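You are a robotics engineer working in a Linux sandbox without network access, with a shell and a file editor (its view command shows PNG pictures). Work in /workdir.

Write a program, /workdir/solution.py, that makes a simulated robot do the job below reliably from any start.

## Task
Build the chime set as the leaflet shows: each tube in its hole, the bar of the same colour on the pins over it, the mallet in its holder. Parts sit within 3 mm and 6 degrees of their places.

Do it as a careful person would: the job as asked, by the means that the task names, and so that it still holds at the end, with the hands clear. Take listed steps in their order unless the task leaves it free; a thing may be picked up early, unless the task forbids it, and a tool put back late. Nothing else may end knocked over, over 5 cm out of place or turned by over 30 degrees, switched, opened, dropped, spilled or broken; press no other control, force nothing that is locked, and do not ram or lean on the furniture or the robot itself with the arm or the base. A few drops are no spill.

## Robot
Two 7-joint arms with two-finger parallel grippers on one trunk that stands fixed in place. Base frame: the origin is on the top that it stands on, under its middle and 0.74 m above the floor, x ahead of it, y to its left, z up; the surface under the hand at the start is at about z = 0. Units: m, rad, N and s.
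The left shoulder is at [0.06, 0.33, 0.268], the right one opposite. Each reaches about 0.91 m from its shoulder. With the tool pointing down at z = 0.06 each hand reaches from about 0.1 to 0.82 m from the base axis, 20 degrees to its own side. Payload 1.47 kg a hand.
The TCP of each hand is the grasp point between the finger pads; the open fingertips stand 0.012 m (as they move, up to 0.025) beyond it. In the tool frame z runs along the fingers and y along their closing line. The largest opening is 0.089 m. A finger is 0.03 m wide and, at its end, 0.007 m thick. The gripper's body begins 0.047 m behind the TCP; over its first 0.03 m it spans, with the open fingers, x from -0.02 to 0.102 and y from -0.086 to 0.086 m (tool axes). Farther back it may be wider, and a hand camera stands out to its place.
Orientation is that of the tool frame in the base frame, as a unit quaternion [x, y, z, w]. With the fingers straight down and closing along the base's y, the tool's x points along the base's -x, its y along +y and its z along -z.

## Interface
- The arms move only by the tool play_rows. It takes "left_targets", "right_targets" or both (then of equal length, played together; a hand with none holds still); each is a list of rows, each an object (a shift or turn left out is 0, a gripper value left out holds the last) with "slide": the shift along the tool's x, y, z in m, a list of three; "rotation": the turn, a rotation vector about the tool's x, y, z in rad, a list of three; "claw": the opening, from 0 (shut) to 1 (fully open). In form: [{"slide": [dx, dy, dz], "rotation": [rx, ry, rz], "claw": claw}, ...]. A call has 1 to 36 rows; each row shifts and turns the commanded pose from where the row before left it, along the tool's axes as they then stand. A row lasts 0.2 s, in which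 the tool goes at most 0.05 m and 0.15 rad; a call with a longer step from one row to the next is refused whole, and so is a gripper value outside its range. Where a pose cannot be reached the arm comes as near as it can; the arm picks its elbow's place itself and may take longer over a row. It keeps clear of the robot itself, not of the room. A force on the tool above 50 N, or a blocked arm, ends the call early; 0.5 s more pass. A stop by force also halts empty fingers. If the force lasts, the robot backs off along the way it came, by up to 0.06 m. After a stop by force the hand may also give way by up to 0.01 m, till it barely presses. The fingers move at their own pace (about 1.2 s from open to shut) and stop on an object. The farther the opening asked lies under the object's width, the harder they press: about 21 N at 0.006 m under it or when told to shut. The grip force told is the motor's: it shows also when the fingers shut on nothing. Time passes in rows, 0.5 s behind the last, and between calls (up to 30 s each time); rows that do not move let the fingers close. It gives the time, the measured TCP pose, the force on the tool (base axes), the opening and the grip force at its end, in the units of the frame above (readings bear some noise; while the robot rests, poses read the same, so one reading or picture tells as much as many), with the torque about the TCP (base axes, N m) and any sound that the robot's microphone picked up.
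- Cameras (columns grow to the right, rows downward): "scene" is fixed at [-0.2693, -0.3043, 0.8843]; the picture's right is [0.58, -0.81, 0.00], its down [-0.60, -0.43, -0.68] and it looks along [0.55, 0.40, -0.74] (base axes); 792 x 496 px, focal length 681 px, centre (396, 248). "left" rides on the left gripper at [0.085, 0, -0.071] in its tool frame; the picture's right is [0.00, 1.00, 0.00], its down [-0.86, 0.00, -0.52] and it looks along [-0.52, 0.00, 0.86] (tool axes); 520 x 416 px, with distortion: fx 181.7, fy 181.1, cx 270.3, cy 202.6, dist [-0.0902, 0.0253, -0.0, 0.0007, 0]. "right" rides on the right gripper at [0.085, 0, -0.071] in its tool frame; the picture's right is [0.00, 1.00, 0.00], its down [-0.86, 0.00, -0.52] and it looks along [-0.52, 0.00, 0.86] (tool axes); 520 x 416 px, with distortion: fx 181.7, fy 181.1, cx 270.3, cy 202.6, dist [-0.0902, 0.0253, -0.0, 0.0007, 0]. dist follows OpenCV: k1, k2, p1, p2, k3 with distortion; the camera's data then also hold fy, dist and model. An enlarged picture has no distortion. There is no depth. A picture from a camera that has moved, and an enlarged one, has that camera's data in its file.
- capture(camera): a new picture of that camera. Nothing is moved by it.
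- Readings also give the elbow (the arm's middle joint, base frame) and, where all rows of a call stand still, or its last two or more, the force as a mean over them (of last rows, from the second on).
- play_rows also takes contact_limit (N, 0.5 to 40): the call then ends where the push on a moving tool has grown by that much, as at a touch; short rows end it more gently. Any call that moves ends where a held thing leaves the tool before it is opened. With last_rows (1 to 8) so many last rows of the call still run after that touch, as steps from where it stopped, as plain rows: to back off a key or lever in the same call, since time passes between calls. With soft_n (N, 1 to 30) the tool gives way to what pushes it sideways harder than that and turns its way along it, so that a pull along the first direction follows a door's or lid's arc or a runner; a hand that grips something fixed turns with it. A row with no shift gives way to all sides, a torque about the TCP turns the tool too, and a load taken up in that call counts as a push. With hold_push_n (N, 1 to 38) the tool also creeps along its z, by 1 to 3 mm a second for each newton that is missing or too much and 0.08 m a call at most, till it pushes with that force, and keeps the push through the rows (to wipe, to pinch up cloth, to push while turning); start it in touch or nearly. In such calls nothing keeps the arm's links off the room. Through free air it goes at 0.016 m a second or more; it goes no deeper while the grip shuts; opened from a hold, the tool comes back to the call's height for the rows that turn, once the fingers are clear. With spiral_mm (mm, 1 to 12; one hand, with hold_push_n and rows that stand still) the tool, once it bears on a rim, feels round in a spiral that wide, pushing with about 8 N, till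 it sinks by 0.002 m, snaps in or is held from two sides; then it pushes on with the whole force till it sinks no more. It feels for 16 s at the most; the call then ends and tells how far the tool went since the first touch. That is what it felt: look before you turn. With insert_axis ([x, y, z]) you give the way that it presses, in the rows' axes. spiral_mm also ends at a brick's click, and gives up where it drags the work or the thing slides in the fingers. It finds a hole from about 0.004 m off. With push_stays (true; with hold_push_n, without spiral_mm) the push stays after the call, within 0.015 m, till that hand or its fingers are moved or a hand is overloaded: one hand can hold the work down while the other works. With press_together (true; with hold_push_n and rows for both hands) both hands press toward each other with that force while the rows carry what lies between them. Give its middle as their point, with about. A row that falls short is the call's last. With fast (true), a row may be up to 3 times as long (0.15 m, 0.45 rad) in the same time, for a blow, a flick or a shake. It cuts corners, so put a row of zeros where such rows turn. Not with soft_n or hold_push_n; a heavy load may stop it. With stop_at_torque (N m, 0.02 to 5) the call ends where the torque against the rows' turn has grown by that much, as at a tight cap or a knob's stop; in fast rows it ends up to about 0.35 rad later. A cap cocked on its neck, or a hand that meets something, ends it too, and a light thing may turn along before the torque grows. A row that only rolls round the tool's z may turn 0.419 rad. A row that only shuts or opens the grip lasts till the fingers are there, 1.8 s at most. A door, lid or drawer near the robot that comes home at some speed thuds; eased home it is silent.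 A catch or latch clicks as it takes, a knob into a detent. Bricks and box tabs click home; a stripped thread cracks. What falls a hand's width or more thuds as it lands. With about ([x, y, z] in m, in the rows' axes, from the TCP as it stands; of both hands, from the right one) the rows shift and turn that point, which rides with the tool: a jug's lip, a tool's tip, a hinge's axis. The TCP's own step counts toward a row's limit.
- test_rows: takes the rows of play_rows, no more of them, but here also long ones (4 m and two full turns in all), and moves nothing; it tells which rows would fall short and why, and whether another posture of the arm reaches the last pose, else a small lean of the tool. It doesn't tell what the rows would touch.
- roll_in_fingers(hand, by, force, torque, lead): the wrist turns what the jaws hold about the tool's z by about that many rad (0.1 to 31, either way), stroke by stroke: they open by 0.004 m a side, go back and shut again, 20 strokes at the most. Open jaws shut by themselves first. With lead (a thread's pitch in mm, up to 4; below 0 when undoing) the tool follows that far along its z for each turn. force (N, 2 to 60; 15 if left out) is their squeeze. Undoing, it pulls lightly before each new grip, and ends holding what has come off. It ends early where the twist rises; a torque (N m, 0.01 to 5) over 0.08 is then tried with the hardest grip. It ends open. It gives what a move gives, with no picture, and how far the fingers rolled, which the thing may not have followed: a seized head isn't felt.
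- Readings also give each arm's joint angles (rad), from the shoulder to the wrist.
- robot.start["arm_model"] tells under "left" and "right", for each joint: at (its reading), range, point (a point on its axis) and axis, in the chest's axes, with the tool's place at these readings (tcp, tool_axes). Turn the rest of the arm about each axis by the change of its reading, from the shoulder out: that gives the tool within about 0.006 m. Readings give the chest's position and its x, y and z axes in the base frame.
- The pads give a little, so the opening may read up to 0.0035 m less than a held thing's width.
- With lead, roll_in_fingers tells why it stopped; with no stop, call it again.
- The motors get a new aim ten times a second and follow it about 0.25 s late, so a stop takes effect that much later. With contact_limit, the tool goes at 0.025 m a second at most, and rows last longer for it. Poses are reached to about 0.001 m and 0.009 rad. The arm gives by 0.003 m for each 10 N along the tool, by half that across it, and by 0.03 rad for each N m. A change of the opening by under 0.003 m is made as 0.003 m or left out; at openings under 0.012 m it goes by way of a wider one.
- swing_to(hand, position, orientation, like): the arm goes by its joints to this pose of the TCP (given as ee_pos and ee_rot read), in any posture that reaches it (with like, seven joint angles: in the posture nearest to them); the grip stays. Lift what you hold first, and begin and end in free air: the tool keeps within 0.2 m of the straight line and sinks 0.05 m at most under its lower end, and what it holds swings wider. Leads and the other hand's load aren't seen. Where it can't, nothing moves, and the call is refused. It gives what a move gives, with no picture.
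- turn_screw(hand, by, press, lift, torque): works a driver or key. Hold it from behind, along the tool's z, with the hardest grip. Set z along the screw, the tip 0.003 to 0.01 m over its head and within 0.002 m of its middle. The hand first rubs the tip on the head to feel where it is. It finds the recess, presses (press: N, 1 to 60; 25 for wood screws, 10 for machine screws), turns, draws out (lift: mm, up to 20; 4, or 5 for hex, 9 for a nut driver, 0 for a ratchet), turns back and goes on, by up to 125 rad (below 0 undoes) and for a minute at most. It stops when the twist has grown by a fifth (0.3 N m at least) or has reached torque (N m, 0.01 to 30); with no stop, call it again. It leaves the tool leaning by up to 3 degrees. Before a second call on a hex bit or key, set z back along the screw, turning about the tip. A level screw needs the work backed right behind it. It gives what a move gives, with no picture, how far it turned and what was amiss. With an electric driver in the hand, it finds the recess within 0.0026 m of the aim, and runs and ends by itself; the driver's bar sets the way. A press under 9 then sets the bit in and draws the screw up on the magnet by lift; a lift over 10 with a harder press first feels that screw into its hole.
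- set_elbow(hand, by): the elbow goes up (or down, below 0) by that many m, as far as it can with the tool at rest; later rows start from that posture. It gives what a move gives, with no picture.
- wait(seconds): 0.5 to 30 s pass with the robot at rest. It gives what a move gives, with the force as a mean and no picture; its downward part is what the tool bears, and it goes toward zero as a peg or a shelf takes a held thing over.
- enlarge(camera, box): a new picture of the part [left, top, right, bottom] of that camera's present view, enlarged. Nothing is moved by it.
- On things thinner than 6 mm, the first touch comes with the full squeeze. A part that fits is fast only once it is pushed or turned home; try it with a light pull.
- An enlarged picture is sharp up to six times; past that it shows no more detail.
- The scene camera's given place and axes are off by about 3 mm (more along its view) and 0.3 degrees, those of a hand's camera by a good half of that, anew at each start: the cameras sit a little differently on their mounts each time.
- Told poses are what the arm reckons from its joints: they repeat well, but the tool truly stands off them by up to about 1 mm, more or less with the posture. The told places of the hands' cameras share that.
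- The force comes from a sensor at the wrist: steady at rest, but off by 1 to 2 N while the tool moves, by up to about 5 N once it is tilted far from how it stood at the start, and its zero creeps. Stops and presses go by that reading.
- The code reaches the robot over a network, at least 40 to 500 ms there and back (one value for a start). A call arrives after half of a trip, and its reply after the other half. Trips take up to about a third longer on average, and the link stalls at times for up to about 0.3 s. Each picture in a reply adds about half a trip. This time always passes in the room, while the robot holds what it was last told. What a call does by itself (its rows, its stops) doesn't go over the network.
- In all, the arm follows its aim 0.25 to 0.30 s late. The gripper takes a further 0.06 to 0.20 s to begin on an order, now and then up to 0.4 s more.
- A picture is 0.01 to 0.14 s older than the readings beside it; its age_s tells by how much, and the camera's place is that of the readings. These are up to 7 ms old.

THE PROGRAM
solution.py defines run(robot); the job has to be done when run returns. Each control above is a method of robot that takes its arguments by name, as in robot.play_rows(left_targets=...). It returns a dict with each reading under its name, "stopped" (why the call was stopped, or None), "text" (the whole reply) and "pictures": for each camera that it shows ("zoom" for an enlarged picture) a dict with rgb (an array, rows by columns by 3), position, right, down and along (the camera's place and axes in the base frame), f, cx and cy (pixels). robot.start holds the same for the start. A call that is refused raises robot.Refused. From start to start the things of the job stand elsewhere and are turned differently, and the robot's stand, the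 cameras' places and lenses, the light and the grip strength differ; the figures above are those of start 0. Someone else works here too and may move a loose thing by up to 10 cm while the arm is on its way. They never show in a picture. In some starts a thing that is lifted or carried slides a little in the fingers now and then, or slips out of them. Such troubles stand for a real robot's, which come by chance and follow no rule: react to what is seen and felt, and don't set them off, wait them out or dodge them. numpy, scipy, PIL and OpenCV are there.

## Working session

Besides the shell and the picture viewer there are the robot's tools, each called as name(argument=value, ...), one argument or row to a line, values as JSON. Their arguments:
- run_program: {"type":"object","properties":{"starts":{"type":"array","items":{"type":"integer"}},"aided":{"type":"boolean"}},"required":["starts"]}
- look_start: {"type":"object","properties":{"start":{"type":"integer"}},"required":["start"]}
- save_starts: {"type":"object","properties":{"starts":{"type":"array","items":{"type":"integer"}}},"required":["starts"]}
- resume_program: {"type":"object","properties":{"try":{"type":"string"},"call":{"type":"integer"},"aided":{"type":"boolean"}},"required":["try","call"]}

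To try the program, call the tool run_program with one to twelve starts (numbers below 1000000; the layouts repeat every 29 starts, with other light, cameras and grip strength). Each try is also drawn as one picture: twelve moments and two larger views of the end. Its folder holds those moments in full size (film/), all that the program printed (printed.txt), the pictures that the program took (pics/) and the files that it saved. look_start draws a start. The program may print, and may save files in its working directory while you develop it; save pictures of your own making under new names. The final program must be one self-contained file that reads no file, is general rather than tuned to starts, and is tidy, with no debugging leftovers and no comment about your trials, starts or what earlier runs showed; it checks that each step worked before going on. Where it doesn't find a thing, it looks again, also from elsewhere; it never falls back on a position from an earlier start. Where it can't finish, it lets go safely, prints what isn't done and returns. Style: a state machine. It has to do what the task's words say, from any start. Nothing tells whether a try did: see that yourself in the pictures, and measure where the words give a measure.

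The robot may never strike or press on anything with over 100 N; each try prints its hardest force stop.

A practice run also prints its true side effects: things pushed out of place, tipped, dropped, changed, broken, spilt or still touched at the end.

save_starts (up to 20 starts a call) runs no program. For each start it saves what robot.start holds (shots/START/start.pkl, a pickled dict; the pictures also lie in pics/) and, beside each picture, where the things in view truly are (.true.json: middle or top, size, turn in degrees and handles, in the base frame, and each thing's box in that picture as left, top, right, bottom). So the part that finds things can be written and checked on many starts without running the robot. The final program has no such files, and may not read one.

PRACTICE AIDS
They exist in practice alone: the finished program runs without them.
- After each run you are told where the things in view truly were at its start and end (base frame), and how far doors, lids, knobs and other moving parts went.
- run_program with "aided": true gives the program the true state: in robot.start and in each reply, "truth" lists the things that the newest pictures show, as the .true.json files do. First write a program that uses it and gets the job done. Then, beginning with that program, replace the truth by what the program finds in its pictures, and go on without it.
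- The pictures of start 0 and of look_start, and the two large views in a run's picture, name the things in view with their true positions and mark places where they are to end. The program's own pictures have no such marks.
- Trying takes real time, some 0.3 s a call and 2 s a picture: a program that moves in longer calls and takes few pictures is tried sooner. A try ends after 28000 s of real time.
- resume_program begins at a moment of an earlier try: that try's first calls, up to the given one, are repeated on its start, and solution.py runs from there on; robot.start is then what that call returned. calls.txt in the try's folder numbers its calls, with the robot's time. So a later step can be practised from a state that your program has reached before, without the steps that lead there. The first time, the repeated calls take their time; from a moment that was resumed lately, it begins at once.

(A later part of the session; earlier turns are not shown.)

```bash
cd /workdir; ls; ls src dev; wc -l src/*.py; cat src/a_geometry.py src/b_things.py
```

```text
dev
mk.sh
pics
runs
shots
solution.py
src
start0
view
dev:
a1.py
a2.py
a3.py
base.py
collect1.py
d1.py
debug.py
ed.py
g1.py
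g2.py
g3.py
h1.py
h2.py
l1.py
lib.py
mont.py
p1.py
p2.py
p3.py
p4.py
r1.py
r2.py
r3.py
rs.py
s1.py
s2.py
slip.py
sm.sh
sq.sh
st.py
t1.py
t2.py
t3.py
t4.py
t5.py
t6.py
truth.py
v1.py
vis0.py
vw.py
x1.py
x2.py
x3.py

src:
a_geometry.py
b_things.py
c_vision.py
d_arm.py
e_planner.py
f_job.py
  215 src/a_geometry.py
  255 src/b_things.py
  199 src/c_vision.py
  200 src/d_arm.py
  486 src/e_planner.py
  427 src/f_job.py
 1782 total
"""Builds the chime set: tubes into their holes, bars onto the pins, mallet into its holder.

Lengths are in millimetres and angles in radians; poses are 4x4 matrices in the base frame.
Things are found by fitting their outlines to the pictures of the hand cameras. Moves are
checked against a model of the room and by the robot's own row test before they are played.
"""
import contextlib
import functools
import itertools
from collections import namedtuple

import cv2
import numpy as np
from scipy import ndimage
from scipy.spatial.transform import Rotation

# ---------------------------------------------------------------- the kit

Note = namedtuple("Note", "colour hues tube_length bar_length pin_span hole_y")
NOTES = (
    Note("red", (-25, 14), 75, 158, 43.7, 90),
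    Note("orange", (15, 37), 66, 149, 41.25, 45),
    Note("yellow", (39, 70), 58, 141, 38.9, 0),
    Note("green", (78, 175), 48, 129, 35.7, -45),
    Note("blue", (195, 265), 42, 122, 33.7, -90),
)
WOOD_HUES = (18, 42)
BOARD_TOP, RACK_TOP, DECK_TOP = 12, 22, 86.5
HOLE_RADIUS, POST_RADIUS, POST_HEIGHT, PIN_TOP = 13.12, 6.3, 17.2, 29.5
HOLDER, HOLDER_RADIUS, HOLDER_DEPTH = np.array([50.0, -149, 4]), 4.7, 34
COLLAR_RADIUS, COLLAR_HEIGHT, BORE_RADIUS, TUBE_RADIUS, FILLET = 15.17, 12, 11.05, 12.5, 3.3
BAR_WIDTH, BAR_HEIGHT, BAR_HOLE_RADIUS = 26, 5, 2.75
BALL_RADIUS, SHAFT_RADIUS, SHAFT_LENGTH = 11.75, 3.95, 165

# ---------------------------------------------------------------- geometry

X, Y, Z = np.eye(3)
DOWN = np.diag([-1.0, 1.0, -1.0])


def unit(v):
    return v / np.maximum(np.linalg.norm(v, axis=-1, keepdims=True), 1e-9)


def turn(vector):
    return cv2.Rodrigues(np.array(vector, float))[0]


def turn_vector(matrix):
    sine = (matrix - matrix.T)[(2, 0, 1), (1, 2, 0)] / 2
    if np.trace(matrix) < -0.9:
        return cv2.Rodrigues(matrix)[0].ravel()
    return unit(sine) * np.arctan2(np.linalg.norm(sine), (np.trace(matrix) - 1) / 2)


def turned(order, *degrees):
    """Turns about the fixed axes, one after the other."""
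    return Rotation.from_euler(order, degrees, degrees=True).as_matrix()


def turn_between(a, b):
    """The least turn that takes direction a to direction b."""
    normal = np.cross(a, b)
    return turn(unit(normal) * np.arctan2(np.linalg.norm(normal), a @ b))


def wrap(angle):
    return (angle + np.pi) % (2 * np.pi) - np.pi


def heading(angle):
    return np.array([np.cos(angle), np.sin(angle), 0.0])


def pose(position, rotation=np.eye(3)):
    matrix = np.eye(4)
    matrix[:3, :3], matrix[:3, 3] = rotation, position
    return matrix


def shifted(matrix, shift):
    return pose(matrix[:3, 3] + shift, matrix[:3, :3])


def inverse(matrix):
    return pose(-matrix[:3, 3] @ matrix[:3, :3], matrix[:3, :3].T)


def apply(matrix, points):
    return np.asarray(points, float) @ matrix[:3, :3].T + matrix[:3, 3]


def distance(a, b):
    return np.linalg.norm(a[:3, 3] - b[:3, 3])


def tool_pose(position, yaw=0.0, pitch=0.0, roll=0.0):
    """With no turn the fingers point down, close along y, and the camera is on the robot's side."""
    return pose(position, turn(yaw * Z) @ turn(pitch * Y) @ turn(roll * X) @ DOWN)


def tool_angles(tool):
    r = tool[:3, :3] @ DOWN
    return np.array([np.arctan2(r[1, 0], r[0, 0]), -np.arcsin(r[2, 0]), np.arctan2(r[2, 1], r[2, 2])])


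def lean(tool):
    return np.arccos(np.clip(-tool[2, 2], -1, 1))


def blend(a, b, share):
    """The pose that lies a share of the way from a to b."""
    spin = turn_vector(b[:3, :3] @ a[:3, :3].T)
    return pose(a[:3, 3] + share * (b - a)[:3, 3], turn(share * spin) @ a[:3, :3])


def between(waypoints, step, angle):
    """Poses along straight legs through the waypoints, at most step and angle apart."""
    path = [waypoints[0]]
    for a, b in zip(waypoints, waypoints[1:]):
        shift, spin = b[:3, 3] - a[:3, 3], turn_vector(b[:3, :3] @ a[:3, :3].T)
        count = int(np.ceil(max(np.linalg.norm(shift) / step, np.linalg.norm(spin) / angle) - 1e-3))
        path += [pose(a[:3, 3] + shift * k / count, turn(spin * k / count) @ a[:3, :3]) for k in range(1, count + 1)]
    return path


def grid(step, reach_x, reach_y, reach_z=0):
    """Points in a box about the origin."""
    axes = [np.arange(-(r // step), r // step + 1) * step for r in (reach_x, reach_y, reach_z)]
    return np.stack(np.meshgrid(*axes, indexing="ij"), -1).reshape(-1, 3).astype(float)


Solid = namedtuple("Solid", "pose half round")


def box(x, y, z):
    """A box, given by its three ranges."""
    ranges = np.sort(np.array([x, y, z], float))
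    return Solid(pose(ranges.mean(1)), np.diff(ranges)[:, 0] / 2, False)


def cylinder(x, y, radius, z):
    return box((x - radius, x + radius), (y - radius, y + radius), z)._replace(round=True)


def rod(start, end, radius):
    start, end = np.array(start, float), np.array(end, float)
    half = np.array([radius, radius, np.linalg.norm(end - start) / 2 + radius])
    return Solid(pose((start + end) / 2, turn_between(Z, unit(end - start))), half, True)


def placed(matrix, solids, grow=0):
    return [Solid(matrix @ s.pose, s.half + grow, s.round) for s in solids]


def balls(solids, least=3.5):
    """Balls (x, y, z, radius) that fill the solids."""
    rows = []
    for solid in solids:
        radius = max(solid.half[0] if solid.round else solid.half.min(), least)
        spans = np.maximum(solid.half - radius, 0)
        axes = [np.linspace(-s, s, int(np.ceil(1.5 * s / radius)) + 1) for s in spans]
        rows += [[*apply(solid.pose, point), radius] for point in itertools.product(*axes)]
    return np.array(rows).reshape(-1, 4)


def carried(spheres, path):
    """Balls that ride on the tool, at each pose of a path."""
    path = np.array(path)
    centres = spheres[:, :3] @ path[:, :3, :3].transpose(0, 2, 1) + path[:, None, :3, 3]
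    return np.dstack([centres, np.tile(spheres[:, 3], (len(path), 1))])


def clearance(spheres, solids, horizon=30):
    """The least gap between each ball and the solids, up to the horizon."""
    flat = spheres.reshape(-1, 4)
    gaps = np.full(len(flat), float(horizon))
    low = (flat[:, :3] - flat[:, 3:]).min(0) - horizon
    high = (flat[:, :3] + flat[:, 3:]).max(0) + horizon
    for solid in solids:
        centre, rotation = solid.pose[:3, 3], solid.pose[:3, :3]
        extent = np.abs(rotation) @ solid.half
        if (centre + extent < low).any() or (centre - extent > high).any():
            continue
        x, y, z = np.abs(rotation.T @ (flat[:, :3] - centre).T)
        if solid.round:
            x = y = np.hypot(x, y) - solid.half[0]
            across = np.maximum(x, 0)
        else:
            x, y = x - solid.half[0], y - solid.half[1]
            across = np.hypot(np.maximum(x, 0), np.maximum(y, 0))
        z = z - solid.half[2]
        depth = np.minimum(np.maximum(np.maximum(x, y), z), 0)
        gaps = np.minimum(gaps, np.hypot(across, np.maximum(z, 0)) + depth - flat[:, 3])
    return gaps.reshape(spheres.shape[:-1])


def hidden(eye, points, solids):
    """Which points have a solid between them and the eye."""
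    covered = np.zeros(len(points), bool)
    for solid in solids:
        half, rotation = solid.half - 0.4, solid.pose[:3, :3]
        origin = (eye - solid.pose[:3, 3]) @ rotation
        rays = (points - eye) @ rotation + 1e-9
        a, b = (-half - origin) / rays, (half - origin) / rays
        enter, leave = np.minimum(a, b).max(1), np.maximum(a, b).min(1)
        if solid.round:
            square = (rays[:, :2] ** 2).sum(1)
            middle = -(rays[:, :2] @ origin[:2]) / square
            chord = np.sqrt(np.maximum(middle ** 2 - (origin[:2] @ origin[:2] - half[0] ** 2) / square, 0))
            enter, leave = np.maximum(enter, middle - chord), np.minimum(leave, middle + chord)
        covered |= (enter < leave) & (enter < 1) & (enter > 0)
    return covered


# ---------------------------------------------------------------- things and their outlines

# An edge point is a row: place, tangent, outward direction, and what tells inside from outside.
ANY, DARK, BRIGHT, TINT = range(4)


def arc(centre, radius, start, end, count, kind, outward=0):
    angles = start + (np.arange(count) + 0.5) / count * (end - start)
    radial = np.stack([np.cos(angles), np.sin(angles), np.zeros(count)], 1)
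    tangent = radial[:, [1, 0, 2]] * (-1, 1, 0)
    return np.column_stack([centre + radius * radial, tangent, radial + outward * Z, np.full(count, kind)])


def circle(centre, radius, count, kind):
    return arc(np.array(centre, float), radius, 0, 2 * np.pi, count, kind)


def line(start, end, outward, count, kind):
    start, end = np.array(start, float), np.array(end, float)
    points = start + np.outer((np.arange(count) + 0.5) / count, end - start)
    return np.column_stack([points, np.tile([*unit(end - start), *outward, kind], (count, 1))])


def cylinder_outline(x, y, radius, low, high, eye, count, kind):
    """The silhouette of a cylinder along z: the two sides, the high end and the low end."""
    facing = np.arctan2(eye[1] - y, eye[0] - x)
    spread = np.arccos(radius / max(np.hypot(eye[0] - x, eye[1] - y), radius))
    edges = []
    for side in (1, -1):
        outward = heading(facing + side * spread)
        foot = np.array([x, y, 0]) + radius * outward
        steps = int(np.clip(count * (high - low) / (3 * radius), 2, 1.5 * count))
        edges.append(line(foot + low * Z, foot + high * Z, outward, steps, kind)[:steps if spread else 0])
    for z, sense in ((high, 1), (low, -1)):
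        end = facing + (2 * np.pi - spread if sense * (eye[2] - z) > 0 else -spread)
        steps = int(count * abs(end - facing - spread) / np.pi)
        edges.append(arc(np.array([x, y, z]), radius, facing + spread, end, steps, kind, sense))
    return edges


def ball_outline(centre, radius, eye, count, kind):
    sight = eye - centre
    share = radius / np.linalg.norm(sight)
    edges = circle(share * radius * Z, radius * np.sqrt(1 - share ** 2), count, kind)
    return moved_edges(pose(centre, turn_between(Z, unit(sight))), edges)


def box_outline(half_x, half_y, height, eye, spacing):
    """The edges of a flat, coloured box whose top is at z = 0; a side that shows has two."""
    edges = []
    for outward, along, reach, span in ((X, Y, half_x, half_y), (Y, X, half_y, half_x)):
        for normal in (outward, -outward):
            start, end = (normal * reach + sense * along * (span - 2) for sense in (-1, 1))
            count = max(int(2 * span / spacing), 6)
            for z in (0, -height) if eye @ normal > reach else (0,):
                edges.append(line(start + z * Z, end + z * Z, normal, count // (1 + (eye @ normal > reach)), TINT))
    return edges


def moved_edges(matrix, edges):
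    rotation = matrix[:3, :3].T
    return np.column_stack([apply(matrix, edges[:, :3]), edges[:, 3:6] @ rotation,
                            edges[:, 6:9] @ rotation, edges[:, 9]])


class Thing:
    """Something with a body of solids and an outline, both in its own axes."""
    hues = WOOD_HUES
    least_share = 0  # so much of the outline has to show for a full score
    body = ()
    pose = None

    def solids(self, grow=0):
        return [] if self.pose is None else placed(self.pose, self.body, grow)


class Frame(Thing):
    """Origin: the middle hole, on the deck."""
    name = "frame"

    def __init__(self):
        self.posts = [(side * note.pin_span, note.hole_y) for note in NOTES for side in (1, -1)]
        self.body = [box((-68, 68), (-126, 126), (-12, 0)),
                     box((-68, 68), (124, 137), (-75, 6)), box((-68, 68), (-137, -124), (-75, 6)),
                     box((36, 64), (-161, -137), (-36, HOLDER[2]))]
        for x, y in self.posts:
            self.body += [cylinder(x, y, POST_RADIUS, (0, POST_HEIGHT)), cylinder(x, y, 2.4, (0, PIN_TOP))]

    def outline(self, eye):
        edges = [circle((0, note.hole_y, 0), HOLE_RADIUS, 20, DARK) for note in NOTES]
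        for x, y in self.posts:
            edges += cylinder_outline(x, y, POST_RADIUS, 0, POST_HEIGHT, eye, 5, DARK)
        return edges + [circle(HOLDER, HOLDER_RADIUS, 20, DARK)]


class Leaflet(Thing):
    """A folded card. Origin: the middle of its front foot; it leans back toward +x."""
    name = "leaflet"
    ridge = np.array([71.0, 0, 297])
    face = pose(ridge / 2, turn_between(Z, unit(ridge)))
    body = [*placed(face, [box((0, 8), (-210, 210), (-153, 153))]), box((40, 110), (-210, 210), (0, 150)),
            box((68, 95), (-210, 210), (0, 297))]

    def outline(self, eye):
        left, right = 210 * Y, -210 * Y
        return [line(left, left + self.ridge, Y, 30, BRIGHT), line(right, right + self.ridge, -Y, 30, BRIGHT),
                line(left + self.ridge, right + self.ridge, unit(self.ridge), 30, BRIGHT),
                line(left, right, -unit(self.ridge), 30, BRIGHT)]


class Bench(Thing):
    """The work board with its rack and the mallet's stand, and the furniture round it.

    Origin: on the table, under the frame's middle hole.
    """
    name = "bench"
    leaflet = pose((116, -9, 0))
    stand, stand_top = np.array([55.0, -359, BOARD_TOP]), 52
    supports = [box((-900, 900), (-900, 900), (-100, 0)), box((-103, 103), (-407, 389), (-5, BOARD_TOP)),
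                box((-41, -29), (160, 376), (0, RACK_TOP)), box((29, 41), (160, 376), (0, RACK_TOP))]
    body = [cylinder(*stand[:2], 12.5, (0, stand_top)), box((229, 400), (-900, 900), (0, 900)),
            box((182, 240), (-487, -451), (115, 455)), box((90, 400), (595, 900), (0, 900)),
            box((135, 185), (-620, -570), (0, 900)), box((135, 185), (552, 600), (0, 900))]
    woodwork = [box((93, 106), (-410, 392), (0, 20)), box((-93, -106), (-410, 392), (0, 20)),
                box((-106, 106), (-410, -397), (0, 20)), box((-900, 900), (160, 900), (0, 60)),
                box((-75, 75), (-145, 145), (0, 300)), box((170, 900), (-900, 900), (0, 900))]


class Part(Thing):
    """A thing that goes onto the frame: foot first, down by travel from the mouth of its seat.

    Its colour shows at mark. rests() lists the ways it can rest on a level surface, the usual one first,
    each with the shifts over which a patch of its colour leaves its place open. tumbles() does the same
    for any pose that goes with a streak of its colour: its direction, and the slack along it.
    """
    seat, foot, mark, travel = np.eye(4), np.zeros(3), np.zeros(3), 0
    lengthwise = Z
    aloft = 60  # with its middle higher than this it lies on top of something
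    sidestep = -22  # how far beside its seat it is held so that the seat shows in the picture
    play = 4.5  # seen this near to its seat, at the seat's height, it can only be in it
    least_share = 0.6
    tries, snags = 0, ()


class Tube(Part):
    """Origin: the middle of the collar's top; z points from the foot to the collar."""
    sidestep = 0

    def __init__(self, note):
        self.name, self.hues = note.colour + " tube", note.hues
        self.length = note.tube_length
        self.body = [cylinder(0, 0, COLLAR_RADIUS, (-COLLAR_HEIGHT, 0)),
                     cylinder(0, 0, TUBE_RADIUS, (-self.length, -COLLAR_HEIGHT))]
        self.seat = pose((0, note.hole_y, COLLAR_HEIGHT))
        self.foot, self.mark, self.travel = -self.length * Z, -4 * Z, self.length - COLLAR_HEIGHT

    def lying(self, middle, direction):
        """The pose in which it lies on a surface at middle, with its collar toward the direction."""
        axis = unit(direction + Z * (COLLAR_RADIUS - TUBE_RADIUS) / self.travel)
        foot = middle - direction * self.length / 2 + TUBE_RADIUS * Z
        return pose(foot + axis * self.length, turn_between(Z, axis))

    def rests(self):
        lying = [self.lying(np.zeros(3), heading(angle)) for angle in np.radians(np.arange(0, 360, 15))]
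        return [(at, grid(2, 12, 12)) for at in (pose(self.length * Z), *lying, pose(np.zeros(3), DOWN))]

    def tumbles(self, *_):
        return [(turned("yz", tilt, yaw), grid(3, 6, 6, 9)) for tilt in range(0, 181, 15)
                for yaw in np.linspace(0, 360, int(24 * np.sin(np.radians(tilt))) + 1, endpoint=False)]

    def outline(self, eye):
        edges = cylinder_outline(0, 0, COLLAR_RADIUS, -COLLAR_HEIGHT, 0, eye, 20, TINT)
        side, other, _, foot = cylinder_outline(0, 0, TUBE_RADIUS, FILLET - self.length, -COLLAR_HEIGHT, eye, 12, ANY)
        radial = foot[:, 6:9] * (1, 1, 0)
        normals = unit(np.cross(foot[:, 3:6], foot[:, :3] - eye))
        foot[:, :3] += FILLET * (normals * np.sign((normals * foot[:, 6:9]).sum(1, keepdims=True)) - radial)
        edges += [side, other, foot]
        if unit(eye)[2] > 0.25:
            edges.append(circle((0, 0, 0), BORE_RADIUS, 28, DARK))
        return edges


class Bar(Part):
    """Origin: the middle of the top; x runs along the bar."""
    least_share, lengthwise, aloft = 0.8, X, 26
    over = pose(-BAR_HEIGHT * Z, np.diag([1.0, -1, -1]))

    def __init__(self, note):
        self.name, self.hues = note.colour + " bar", note.hues
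        self.length, self.pin_span = note.bar_length, note.pin_span
        self.body = [box((-self.length / 2, self.length / 2), (-BAR_WIDTH / 2, BAR_WIDTH / 2), (-BAR_HEIGHT, 0))]
        self.seat = pose((0, note.hole_y, POST_HEIGHT + BAR_HEIGHT))
        self.foot, self.travel = -BAR_HEIGHT * Z, PIN_TOP - POST_HEIGHT

    def rests(self):
        turns = [turn(angle * Z) for angle in np.radians(np.arange(0, 180, 5))]
        return [(pose(BAR_HEIGHT * Z, spin), grid(2.5, 70, 10) @ spin.T) for spin in turns]

    def tumbles(self, pitch, yaw, slack):
        shifts = grid(1, slack / 5, 2, 4) * (5, 3, 3) @ turned("yz", pitch, yaw).T
        return [(turned("xyz", roll, pitch + nod, yaw), shifts) for nod in (-4, 0, 4) for roll in range(-75, 91, 15)]

    def outline(self, eye):
        if eye[2] < -BAR_HEIGHT / 2:
            return [moved_edges(self.over, edges) for edges in self.outline(apply(self.over, eye))]
        edges = box_outline(self.length / 2, BAR_WIDTH / 2, BAR_HEIGHT, eye, 5)
        return edges + [circle((side * self.pin_span, 0, 0), BAR_HOLE_RADIUS, 12, ANY) for side in (1, -1)]


class Mallet(Part):
    """Origin: the middle of the ball; z points from the shaft's foot to the ball."""
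    name = "mallet"
    length, play = SHAFT_LENGTH, 5.2
    body = [cylinder(0, 0, SHAFT_RADIUS, (-length, 0)),
            *[cylinder(0, 0, np.sqrt(BALL_RADIUS ** 2 - z ** 2), (-z, z)) for z in (2, 7, 11)]]
    seat = pose(HOLDER + Z * (length - HOLDER_DEPTH))
    foot, mark, travel = -length * Z, -length / 2 * Z, HOLDER_DEPTH

    def rests(self):
        lying = turn_between(Z, unit(np.array([self.length, 0, BALL_RADIUS - SHAFT_RADIUS])))
        turns = [turn(angle * Z) for angle in np.radians(np.arange(0, 360, 4))]
        return [(pose(BALL_RADIUS * Z, spin @ lying), grid(2.5, 80, 5) @ spin.T) for spin in turns]

    def tumbles(self, pitch, yaw, slack):
        shifts = grid(1, slack / 3, 2, 3) * (3, 2, 2) @ turned("yz", pitch, yaw).T
        return [(turned("yz", pitch + nod + sense, yaw + shake), shifts)
                for nod, shake, sense in itertools.product((-3, 0, 3), (-2, 0, 2), (90, -90))]

    def outline(self, eye):
        side, other, _, foot = cylinder_outline(0, 0, SHAFT_RADIUS, -self.length, -BALL_RADIUS, eye, 16, ANY)
        return [ball_outline(np.zeros(3), BALL_RADIUS, eye, 32, DARK), side, other, foot]


def fingertip(gap):
    """How far the fingertips stand beyond the TCP at this opening."""
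    return np.sqrt(55 ** 2 - (gap / 2 - 9) ** 2) - 29.7


def hand_body(gap):
    """The gripper in its tool frame: housing, camera, pads, finger backs and links."""
    tip, inner, swing = fingertip(gap), gap / 2, np.arcsin((gap / 2 - 9) / 55) + 0.385
    links = np.array([(0, 35, -91), (0, 35 + 50.5 * np.sin(swing), 50.5 * np.cos(swing) - 91),
                      (0, inner + 26, tip - 61), (0, inner + 10, tip - 46)])
    solids = [box((-22, 22), (-51, 51), (-47, -95)), box((-31, 31), (-55, 55), (-70, -135)),
              box((-40, 40), (-50, 50), (-100, -200)), box((-58, -30), (-17, 17), (-78, -123)),
              box((72, 111), (-16, 16), (-61, -98)), rod((35, 0, -120), (78, 0, -90), 12)]
    for side in (1, -1):
        joints = links * (1, side, 1)
        solids += [box((-15, 15), (side * inner, side * (inner + 7)), (tip - 39, tip)),
                   box((-8, 8), (side * (inner + 4), side * (inner + 14.5)), (tip - 45, tip - 8))]
        solids += [rod(a, b, 6.3) for a, b in zip(joints, joints[1:])]
        solids += [rod(joints[-1] + x * X, (x, side * 24, -64), 7) for x in (-7, 7)]
    return solids
```

```bash
cd /workdir; cat src/e_planner.py
```

```text
# ---------------------------------------------------------------- planning

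WIDE, NARROW = 12, 2.5  # margins to keep on the way
Grip = namedtuple("Grip", "tool held width opening cost margin", defaults=[WIDE])
Goal = namedtuple("Goal", "kind tool rise cost")
Plan = namedtuple("Plan", "arm grip route kind")
SEAT, STAND_UP, LAY_DOWN, ASIDE, HAND_OVER, PUSH = "seat", "stand up", "lay down", "aside", "hand over", "push"
RESTING, LOOSE = (10, 10, 0.3, 0.7, 0.7, 10), (10,) * 6
FOUND, CONFIRMED, SURE = 0.6, 0.7, 0.8
HOVER, HEADROOM, RELEASE_PLAY, MAX_LEAN = 60, 16, 8, np.radians(58)


@functools.cache
def hand_balls(gap):
    return balls(hand_body(gap) + WRIST)


def loaded_balls(part, grip):
    return np.vstack([hand_balls(grip.width), balls(placed(grip.held, part.body), 5)])


def backed(tool, length):
    return shifted(tool, -length * tool[:3, 2])


def alike(a, b):
    return distance(a, b) < 20 and np.trace(a[:3, :3].T @ b[:3, :3]) > 2.85


def strayed(part, a, b):
    """The most by which an end of the part differs between two poses."""
    ends = part.foot / 2 + np.outer((0.5, -0.5), part.length * part.lengthwise)
    return np.linalg.norm(apply(a, ends) - apply(b, ends), axis=1).max()


def grips_at(part, point, approach, closing, width, depth, cost, aside=0):
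    """Grips with a point of the part depth behind the fingertips; a leaning hand has it near the pads' low edge."""
    across = np.cross(closing, approach)
    rotation = np.column_stack([across, closing, approach])
    on_pads = (np.clip(aside - 8 * across[2], -10, 10), 0, fingertip(width) - depth)
    tool = pose(apply(part.pose, point) - rotation @ on_pads, rotation)
    cost += 2 * lean(tool) + 4 * abs(closing[2])
    return [Grip(tool, inverse(tool) @ part.pose, width, min(width + play, FULL_OPENING), cost + extra)
            for play, extra in ((12, 0), (7, 0.8))]


def round_grips(part, along, radius, depth, cost):
    """The grips across a round part at a point of its axis, with the closing line about level."""
    axis = part.pose[:3, 2]
    level = unit(np.cross(axis, Z if abs(axis[2]) < 0.99 else X))
    lying = abs(axis[2]) < 0.7
    holds = [(depth, cost, 0), (4, cost + 1.5, 0), (4, cost + 2, 10), (4, cost + 2, -10)][:4 if lying else 1]
    grips = []
    for spin in np.radians(np.arange(0, 360, 15)):
        closing = turn(spin * axis) @ level
        for slant, hold in itertools.product(np.radians(np.arange(-180, 180, 7.5 if lying else 15)), holds):
            approach = turn(slant * closing) @ -axis
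            if abs(closing[2]) < 0.3 and -approach[2] > np.cos(MAX_LEAN):
                grips += grips_at(part, along * Z, approach, closing, 2 * radius, *hold)
    return grips


def bar_grips(part):
    """The grips across a bar from the side of its face."""
    along, across, axis = part.pose[:3, :3].T
    end, grips = part.length / 2 - 6, []
    rolls = {0, 0.12, -0.12, 0.24, -0.24, round(np.clip(np.arctan2(-across[2], axis[2]), -0.6, 0.6), 1)}
    for offset, sense, slant, roll, depth in itertools.product(
            (0, 20, -20, 42, -42, end, -end), (1, -1), (0, 0.25, -0.25, 0.5, -0.5), rolls, (5, 3.4, 1.9)):
        leaning = turn(roll * along) @ turn(slant * across)
        cost = 0.7 * (5 - depth) + 2 * abs(slant) + 4 * abs(roll) + abs(offset) / 20
        grips += grips_at(part, part.foot / 2 + offset * X, leaning @ -axis, sense * leaning @ across,
                          BAR_WIDTH, depth + 7 * abs(roll), cost)
    return grips


def pushes(bar, way):
    """Poses with the shut fingertips just behind the end of a bar that is to go this way."""
    grips, across = [], np.cross(Z, way)
    for (closing, half), sense, slant, roll in itertools.product(
            ((across, 15), (way, 7)), (1, -1), (0, 0.2, -0.2), (0, 0.2, -0.2, 0.4, -0.4)):
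        leaning = turn(roll * way) @ turn(slant * across)
        point = (-(way @ bar.pose[:3, 0]) * (bar.length / 2 + half + 4), np.clip(40 * bar.pose[2, 1], -11, 11), 0)
        grips += grips_at(bar, point, leaning @ -Z, sense * leaning @ closing, 0, 3.5, 0)[:1]
    return grips


def grips_for(part):
    axis = part.pose[:3, 2]
    if isinstance(part, Mallet):
        return round_grips(part, 0, BALL_RADIUS, 16 if axis[2] > 0.7 else 7, 0)
    if isinstance(part, Bar):
        return bar_grips(part)
    grips = []
    if axis[2] > -0.5:
        grips += round_grips(part, -COLLAR_HEIGHT / 2, COLLAR_RADIUS, 8, 0)
    if axis[2] < 0.5:
        grips += round_grips(part, 9 - part.length, TUBE_RADIUS, 6, 0.8)
    if abs(axis[2]) < 0.3:
        for sense, slant in itertools.product((1, -1), (0, 0.2, -0.2, 0.4, -0.4, 0.6, -0.6)):
            grips += grips_at(part, part.foot / 2, turn(slant * axis) @ unit(axis * axis[2] - Z), sense * axis,
                              part.length, 7, 1.0)
    return grips


def crossings(start, goal, change):
    """Ways from one pose to another by a change of yaw, pitch and roll, the low and short ones first."""
    first, count = tool_angles(start), int(np.abs(change).max() // 1.2) + 1
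    for extra, aisle, slant in itertools.product((0, 30, 70, 120, 180), (None, 260, 225), (0, 1, 0.4)):
        height = max(start[2, 3], goal[2, 3]) + extra
        if extra and height > 420 or slant and not 0.1 < max(lean(start), lean(goal)) < 1.3:
            continue
        ends = [shifted(end, (Z + slant * (end[:3, 2] / min(end[2, 2], -0.1) - Z)) * (height - end[2, 3]))
                for end in (start, goal)]
        a, b = (np.array([aisle, end[1, 3], height]) if aisle else end[:3, 3] for end in ends)
        crossing = [tool_pose(a + (b - a) * k / count, *(first + change * k / count)) for k in range(count + 1)]
        yield [ends[0], *crossing, ends[1], goal]


@contextlib.contextmanager
def supposed(part, at):
    """Puts a part at another pose in thought."""
    actual, part.pose = part.pose, at
    yield
    part.pose = actual


def swing_line(start, end, step):
    return np.linspace(start, end, int(np.abs(end - start).max() / step) + 2)[1:]


class Bay:
    """Knows where things are, and finds grips, goals and ways that keep clear of them."""

    def __init__(self):
        self.bench, self.frame, self.leaflet = Bench(), Frame(), Leaflet()
        self.tubes, self.bars, self.mallet = [Tube(n) for n in NOTES], [Bar(n) for n in NOTES], Mallet()
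        self.parts = [*self.tubes, *self.bars, self.mallet]
        self.lying_place = self.stroke = None

    def solids(self, but=None):
        return [s for thing in (self.bench, self.frame, self.leaflet, *self.parts) if thing is not but
                for s in thing.solids()]

    def supports(self):
        return placed(self.bench.pose, self.bench.supports)

    def floor(self, point):
        """The height of the deck, the rack, the board or the table under a point."""
        if (np.abs(apply(inverse(self.frame.pose), point)[:2]) < (62, 130)).all():
            return DECK_TOP
        x, y, _ = apply(inverse(self.bench.pose), point)
        if abs(x) < 45 and 160 < y < 376:
            return RACK_TOP
        return BOARD_TOP if abs(x) < 100 and -404 < y < 386 else 0

    def trials(self, eye, patch, part, rests):
        """The resting poses in which the part would show its colour on the line from the eye to the patch."""
        trials = []
        for (at, shifts), floor in itertools.product(rests, (0, BOARD_TOP, RACK_TOP, DECK_TOP)):
            mark = apply(at, part.mark)
            place = eye + (patch - eye) * (mark[2] + floor - eye[2]) / (patch[2] - eye[2])
            if self.floor(place) == floor:
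                trials.append((shifted(at, place - mark), shifts))
        return trials

    def identify(self, views, part, patch):
        """The best fit of the part at rest where a patch of its colour shows."""
        others, rests, matches = self.solids(part) + STAND, part.rests(), []
        for some in (rests[:1], rests[1:]):
            matches.append(recognise(views, part, self.trials(views[0].eye, patch, part, some), RESTING, others))
            if matches[-1].quality > SURE:
                break
        return best_of(matches)

    def candidates(self, view, part, centre, reach):
        """Poses in which a wide picture may show the part, the likeliest first."""
        coloured = [s for thing in (self.leaflet, *self.parts) if thing is not part for s in thing.solids(4)]
        points = patches(view, part.hues, centre * (1, 1, 0) + 15 * Z, reach)
        found = []
        for patch in points[~hidden(view.eye, points, coloured + self.bench.solids() + view.blinds)][:6]:
            found.append(self.identify([view], part, patch))
            if found[-1].quality > SURE:
                break
        return [match.pose for match in sorted(found, key=lambda match: -match.quality)[:3] if match.quality > 0.4]

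    def identify_loose(self, views, part, middle, direction, length):
        """The best fit of the part, in any pose, to a streak of its colour."""
        pitch, yaw = np.degrees([-np.arcsin(direction[2]), np.arctan2(direction[1], direction[0])])
        tumbles = part.tumbles(pitch, yaw, np.clip((part.length - length) / 2 + 12, 12, 60))
        trials = [(pose(middle - spin @ part.mark, spin), shifts) for spin, shifts in tumbles]
        return recognise(views, part, trials, LOOSE, self.solids(part) + STAND, count=12)

    def loose_candidates(self, views, part, centre):
        """Poses in which wide pictures from several sides may show the part, the likeliest first."""
        known = [*self.leaflet.solids(10), *self.frame.solids(), *self.bench.solids(8), *self.supports()[:2]]
        if part is self.mallet:
            least = 0.1
            known += placed(self.bench.pose, Bench.woodwork) + [s for other in self.parts for s in other.solids(6)]
        else:
            deck = apply(self.frame.pose, grid(6, 60, 120))[None]
            wood = np.concatenate([[0], *(tint(view.sample(deck, part.hues))[view.shows(deck)] for view in views)])
            least = np.percentile(wood, 80) + 0.04
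            known += [s for other in self.parts if other.hues == part.hues for s in other.solids(6)]
        others = self.solids(part) + STAND
        found = [fit(views, part, self.seat(part), LOOSE, 5, others)]
        for streak in itertools.islice(streaks(views, part.hues, least, centre, known, self.frame.solids(-2)[:3]), 4):
            found.append(self.identify_loose(views, part, *streak))
            if found[-1].quality > SURE:
                break
        else:
            found += [fit(views, part, guess, LOOSE, 5, others)
                      for view in views[:2] for guess in self.candidates(view, part, centre, 300)]
        return [match.pose for match in sorted(found, key=lambda match: -match.quality)[:3] if match.quality > 0.4]

    def verify(self, views, part, guess):
        """The best fit near a guess in close pictures from several sides; a pose at rest is preferred."""
        mark = apply(guess, part.mark)
        loose = best_of([fit(views, part, guess, LOOSE, 4, self.solids(part) + STAND),
                         self.identify_loose(views, part, mark, guess[:3, :3] @ part.lengthwise, part.length)])
        resting = self.identify(views, part, mark)
        return resting if resting.quality > loose.quality - 0.05 else loose

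    def disturbed(self, views, part):
        """The loose parts near this one that the pictures do not show where they were."""
        near = [other for other in self.parts if other is not part and other.pose is not None
                and not self.seated(other) and distance(other.pose, part.pose) < 150]
        matches = [fit(views, other, other.pose, RESTING, 4, self.solids(other) + STAND) for other in near]
        return [other for other, match in zip(near, matches)
                if match.quality < FOUND or strayed(other, other.pose, match.pose) > 3]

    def precedence(self, part):
        """What lies on top of something is taken first, a lying tube last, and else the nearest to the frame."""
        return apply(part.pose, part.foot / 2)[2] < part.aloft, part.pose[2, 2] < 0.9, distance(part.pose, self.frame.pose)

    def seat(self, part):
        return self.frame.pose @ part.seat

    def move_frame(self, at):
        """Takes a new measure of the frame's pose; what is seated in it goes along."""
        for part in filter(self.seated, self.parts):
            part.pose = at @ inverse(self.frame.pose) @ part.pose
        self.frame.pose = at

    def seated(self, part, proud=0):
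        if part.pose is None:
            return False
        off = inverse(self.seat(part)) @ part.pose
        aligned = abs(off[0, 0]) > np.cos(0.06) and off[2, 2] > 0.9 if isinstance(part, Bar) else off[2, 2] > np.cos(0.1)
        return np.hypot(*off[:2, 3]) < part.play and -2.5 < off[2, 3] < 2.5 + proud and aligned

    def lift(self, part, tool):
        """The way out of a grip: up until the part is free of any hole, stand or pins, then back."""
        foot = apply(part.pose, part.foot)
        rim = DECK_TOP + (PIN_TOP if isinstance(part, Bar) else HOLDER[2])
        x, y, _ = apply(inverse(self.frame.pose), foot)
        if abs(x) > 68 or not -161 < y < 137 or foot[2] < RACK_TOP:
            rim = Bench.stand_top if isinstance(part, Mallet) else 0
        free = shifted(tool, Z * (8 + (max(rim - foot[2], 0) if part.pose[2, 2] > 0.9 else 0)))
        return [free, backed(free, 30)]

    def room(self, spheres, tools, part):
        """For each tool pose the gap between the balls and the things about; -1 if they touch the bench top."""
        spheres = carried(spheres, tools)
        return np.where(clearance(spheres, self.supports(), 2).min(1) > 0.5,
                        clearance(spheres, self.solids(part) + STAND, 10).min(1), -1)

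    def follow(self, arm, joints, waypoints, part=None):
        """The joints after a move, or None if it is out of reach or takes a link too near to a thing."""
        followed = arm.follow(joints, waypoints)
        if followed is not None and clearance(followed[1], self.solids(part) + self.supports() + MAST).min() > 6:
            return followed[0]
        return None

    def routes(self, arm, joints, start, goal, spheres, part=None, margin=WIDE):
        """Free ways to the goal, each with the joints at its end."""
        obstacles = self.solids(part) + self.supports() + STAND
        margin = min(margin, clearance(carried(spheres, [start, goal]), obstacles).min() - 1.5)
        for change in arm.turns(joints, start, goal):
            misses = 0
            for waypoints in crossings(start, goal, change):
                end = self.follow(arm, joints, [start] + waypoints, part)
                misses += end is None
                if misses >= 9:
                    break
                path = between([start] + waypoints, 12, 0.08)
                if end is not None and clearance(carried(spheres, path), obstacles).min() > margin:
                    yield waypoints, end

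    def free_swing(self, arm, start, end):
        """How far an arm gets from one posture straight toward another while it stays well clear of things."""
        line = swing_line(start, end, 0.05)
        tools, links = map(np.array, zip(*map(arm.posture, [arm.joints, *line])))
        obstacles = self.solids() + self.supports()
        gaps = np.minimum(clearance(links, obstacles + MAST).min(1),
                          clearance(carried(hand_balls(round(arm.gap)), tools), obstacles + STAND).min(1))
        margins = np.minimum(gaps[0] - 1 + 15 * np.abs(line - arm.joints).max(1), 25)
        free = (gaps[1:] > margins) & (np.abs(tools[1:, :3, 3] - (320, 0, 320)) < (220, 600, 300)).all(1)
        return [start, *line[free.cumprod() > 0]][-1]

    def unwinding(self, arm):
        """Postures by which an arm can swing back to its parking posture: two random trees grow till they meet."""
        trees, aim = ([[arm.joints]], [[PARKED_JOINTS]]), PARKED_JOINTS
        for k in range(400):
            for tree in trees[::(-1) ** k]:
                branch = min(tree, key=lambda branch: np.abs(branch[-1] - aim).sum())
                aim = self.free_swing(arm, branch[-1], aim)
                tree.append(branch + [aim])
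            if np.allclose(trees[0][-1][-1], trees[1][-1][-1]):
                break
            low, high = np.sort([arm.joints, PARKED_JOINTS], 0)
            aim = np.random.uniform(low - 0.8, high + 0.8).clip(*arm.range.T)
        else:
            return []
        (start, *rest), postures = trees[0][-1] + trees[1][-1][-2::-1], []
        while rest:
            far = next(k for k in reversed(range(len(rest)))
                       if k == 0 or np.allclose(self.free_swing(arm, start, rest[k]), rest[k]))
            postures += list(swing_line(start, rest[far], 0.5))
            start, *rest = rest[far:]
        return postures

    def spots(self, part):
        """Free places where a part can be set down, on the rack for a bar and else on the board; the roomiest first."""
        if isinstance(part, Bar):
            places, least = apply(self.bench.pose, grid(11, 0, 77) + (0, 279, RACK_TOP)), 25
        else:
            places, least = apply(self.bench.pose, grid(35, 70, 105) + (0, -265, BOARD_TOP)), 45
        room = clearance(np.column_stack([places + (least - 20) * Z, np.zeros(len(places))]), self.solids(part) + STAND, 150)
        return [places[k] for k in np.argsort(-room)[:6] if room[k] > least]

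    def goals(self, arm, part, kind, grip):
        """Tool poses that bring a part, held in this grip, to a goal of this kind; the best first."""
        held = inverse(grip.held)
        if kind == HAND_OVER:
            places = [(self.bench.pose[0, 3] - 25, 22 * arm.sign, height) for height in (280, 340)]
            return [Goal(kind, tool_pose(place, np.pi, 0, arm.sign * np.pi / 2), 0, 0) for place in places]
        if kind == ASIDE:
            spheres = carried(loaded_balls(part, grip), [grip.tool])[0]
            under = np.r_[apply(grip.tool @ grip.held, part.foot / 2)[:2], (spheres[:, 2] - spheres[:, 3]).min()]
            tools, rise = [shifted(grip.tool, spot - under + 2 * Z) for spot in self.spots(part)], HEADROOM
        elif kind == LAY_DOWN:
            place, rise = self.lying_place, HEADROOM
            sideways = (place[:3, :3] @ held[:3, :3])[:, 2]
            axis = place[:3, 2]
            spin = turn_between(unit(sideways - axis * (axis @ sideways)), unit(axis * axis[2] - Z))
            tools = [pose(place[:3, 3], spin @ place[:3, :3]) @ held]
        else:
            places = [self.seat(part)] if kind == SEAT else [pose(spot - part.foot) for spot in self.spots(part)]
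            rise = HEADROOM + (part.travel if kind == SEAT else 0)
            spins = np.radians(np.arange(0, 360, 180 if isinstance(part, Bar) else 15 if kind == SEAT else 30))
            if isinstance(part, Bar):
                spins = spins[[int((grip.tool @ grip.held)[:3, 0] @ places[0][:3, 0] < 0)]]
            else:
                spins = spins - tool_angles(held)[0]
            tools = [place @ pose((0, 0, 0), turn(spin * Z)) @ held for place in places for spin in spins]
        tools = [tool for tool in tools if lean(tool) < MAX_LEAN + 0.1 or kind == ASIDE]
        spheres = np.vstack([hand_balls(grip.width), hand_balls(grip.width + RELEASE_PLAY)])
        goals = []
        for short in (0, 2, 4, 6) if kind == SEAT else (0,):
            if not tools:
                break
            gaps = self.room(spheres, [shifted(tool, short * Z) for tool in tools], part)
            for tool, gap in zip(tools, gaps):
                yaw = tool_angles(tool)[0]
                cost = 0.3 * abs(arm.twist(tool) - arm.twist(grip.tool)) + 0.1 * (short - gap) + arm.effort(tool)
                if gap > 1:
                    goals.append(Goal(kind, shifted(tool, short * Z), rise - short,
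                                      cost + 2 * (kind == SEAT) * abs(np.sin(yaw))))
            tools = [tool for tool, gap in zip(tools, gaps) if gap <= 1]
        return sorted(goals, key=lambda goal: goal.cost)

    def carries(self, arm, joints, start, part, grip, goals, ways=1):
        """The goals that the loaded hand can get to, each with up to so many ways."""
        hand, loaded = hand_balls(grip.width), loaded_balls(part, grip)
        for goal in goals:
            above = shifted(goal.tool, goal.rise * Z)
            if self.room(hand, between([above, goal.tool], 8, 1) + [backed(goal.tool, HOVER)], part).min() < 1:
                continue
            routes = itertools.islice(self.routes(arm, joints, start, above, loaded, part, grip.margin), ways + 1)
            down_and_away = [above, goal.tool, backed(goal.tool, HOVER)]
            yield from itertools.islice(((goal, route) for route, end in routes
                                         if self.follow(arm, end, down_and_away, part) is not None), ways)

    def free_grips(self, part):
        """The grips in which the open hand touches nothing; tight ones cost more."""
        grips, free = grips_for(part), []
        for opening in {grip.opening for grip in grips}:
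            some = [grip for grip in grips if grip.opening == opening]
            gaps = self.room(hand_balls(opening), [grip.tool for grip in some], part)
            free += [grip._replace(cost=grip.cost + 2.5 * (1 - gap / 10) ** 2)
                     for grip, gap in zip(some, gaps) if gap > 1]
        return free

    def price(self, arm, grip, part):
        snags = sum(alike(snag, grip.tool) for snag in part.snags)
        return grip.cost + arm.effort(grip.tool) + 0.6 * arm.parked() + 3 * snags

    def pick(self, arms, part, kind, allows, margin=WIDE):
        """The best arm, grip and way there from which the part can be put to a goal of this kind."""
        options = [(arm, grip._replace(margin=margin)) for grip in self.free_grips(part) for arm in arms]
        refused, failures = [], 0
        for arm, grip in sorted(options, key=lambda option: self.price(*option, part)):
            if len(refused) > 12 or failures > 80:
                break
            if sum(a is arm and alike(tool, grip.tool) for a, tool in refused) > 1:
                continue
            if kind in (SEAT, STAND_UP) and grip.held[2, 2] > -np.cos(MAX_LEAN + 0.1):
                continue
            hover, lift = backed(grip.tool, HOVER), self.lift(part, grip.tool)
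            if self.room(hand_balls(grip.opening), between([hover, grip.tool, *lift], 6, 1), part).min() < 1:
                continue
            goals = self.goals(arm, part, kind, grip)
            hand = hand_balls(max(grip.opening, round(arm.gap)))
            ways = self.routes(arm, arm.joints, arm.tool, hover, hand, None, margin) if goals else ()
            for route, joints in itertools.islice(ways, 1):
                joints = self.follow(arm, joints, [hover, grip.tool, *lift], part)
                carries = () if joints is None else self.carries(arm, joints, lift[-1], part, grip, goals[:12])
                for goal, onward in itertools.islice(carries, 2):
                    if allows(arm, [*route, grip.tool, *lift, *onward, goal.tool]):
                        return Plan(arm, grip, route, kind)
                    refused.append((arm, grip.tool))
            failures += bool(goals)
        return None

    def takeovers(self, giver, taker, part):
        """Grips, with the ways to them, in which one hand can take a bar from the other and then seat it."""
        hand = placed(giver.tool, hand_body(giver.gap))
        for grip in sorted(bar_grips(part), key=lambda grip: grip.cost + abs(taker.twist(grip.tool))):
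            spheres = hand_balls(grip.opening)
            if clearance(carried(spheres, [grip.tool]), hand).min() > 9 and self.goals(taker, part, SEAT, grip):
                routes = self.routes(taker, taker.joints, taker.tool, backed(grip.tool, HOVER), spheres)
                yield grip, next(routes, (None,))[0]

    def find_lying_place(self, arms, part, allows):
        """A pose in which the tube, once laid there, can be taken with a leaning hand and stood up."""
        for spot, angle in itertools.product(self.spots(part), np.radians((-90, -135, 180, 135, 90, -45, 45, 0))):
            place = part.lying(spot, heading(angle))
            with supposed(part, place):
                plan = self.pick(arms, part, STAND_UP, allows)
            if plan and self.room(hand_balls(plan.grip.opening + 20), [backed(plan.grip.tool, 6)], part)[0] >= 10:
                return place
        return None

    def strokes(self, arms, bar, allows):
        """Free shifts of a bar along itself after which it can be gripped."""
        actual, others = bar.pose, self.solids(bar)
        for kind, length, sense in itertools.product((SEAT, ASIDE), (36, 26), (1, -1)):
            stroke = sense * length * unit(actual[:3, 0] * (1, 1, 0))
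            gaps = clearance(carried(balls(bar.body), between([actual, shifted(actual, stroke)], 5, 1)), others).min(1)
            with supposed(bar, shifted(actual, stroke)):
                helps = gaps.min() > min(gaps[0], 0) - 1.5 and self.pick(arms, bar, kind, allows)
            if helps:
                yield stroke

    def plan_rescue(self, arms, part, allows):
        """How to get a part out of a tight place: by setting it aside or, if a bar has no grip, by pushing it."""
        plan = self.pick(arms, part, ASIDE, allows)
        if plan or not isinstance(part, Bar):
            return plan
        for self.stroke in self.strokes(arms, part, allows):
            options = itertools.product(arms, pushes(part, unit(self.stroke)))
            for arm, grip in sorted(options, key=lambda option: self.price(*option, part)):
                end = shifted(grip.tool, self.stroke)
                way = [backed(grip.tool, HOVER), grip.tool, end, backed(end, HOVER)]
                if self.room(hand_balls(0), between(way, 6, 1), part).min() < 1:
                    continue
                route, joints = next(self.routes(arm, arm.joints, arm.tool, way[0], hand_balls(44)), (None, None))
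                if route and self.follow(arm, joints, way, part) is not None and allows(arm, route + way):
                    return Plan(arm, grip._replace(opening=0), route, PUSH)
        return None

    def plan(self, arms, part, allows):
        """How to take a part: straight to its seat if that can be done, else by way of a better pose."""
        kinds = [SEAT]
        if isinstance(part, Tube):
            kinds = [SEAT, STAND_UP, LAY_DOWN][0 if part.pose[2, 2] > 0.9 else 1:]
        for margin, kind in itertools.product((WIDE, NARROW), kinds):
            if kind == LAY_DOWN and margin == WIDE:
                self.lying_place = self.find_lying_place(arms, part, allows)
            plan = (kind != LAY_DOWN or self.lying_place is not None) and self.pick(arms, part, kind, allows, margin)
            if plan:
                return plan
        return None
```

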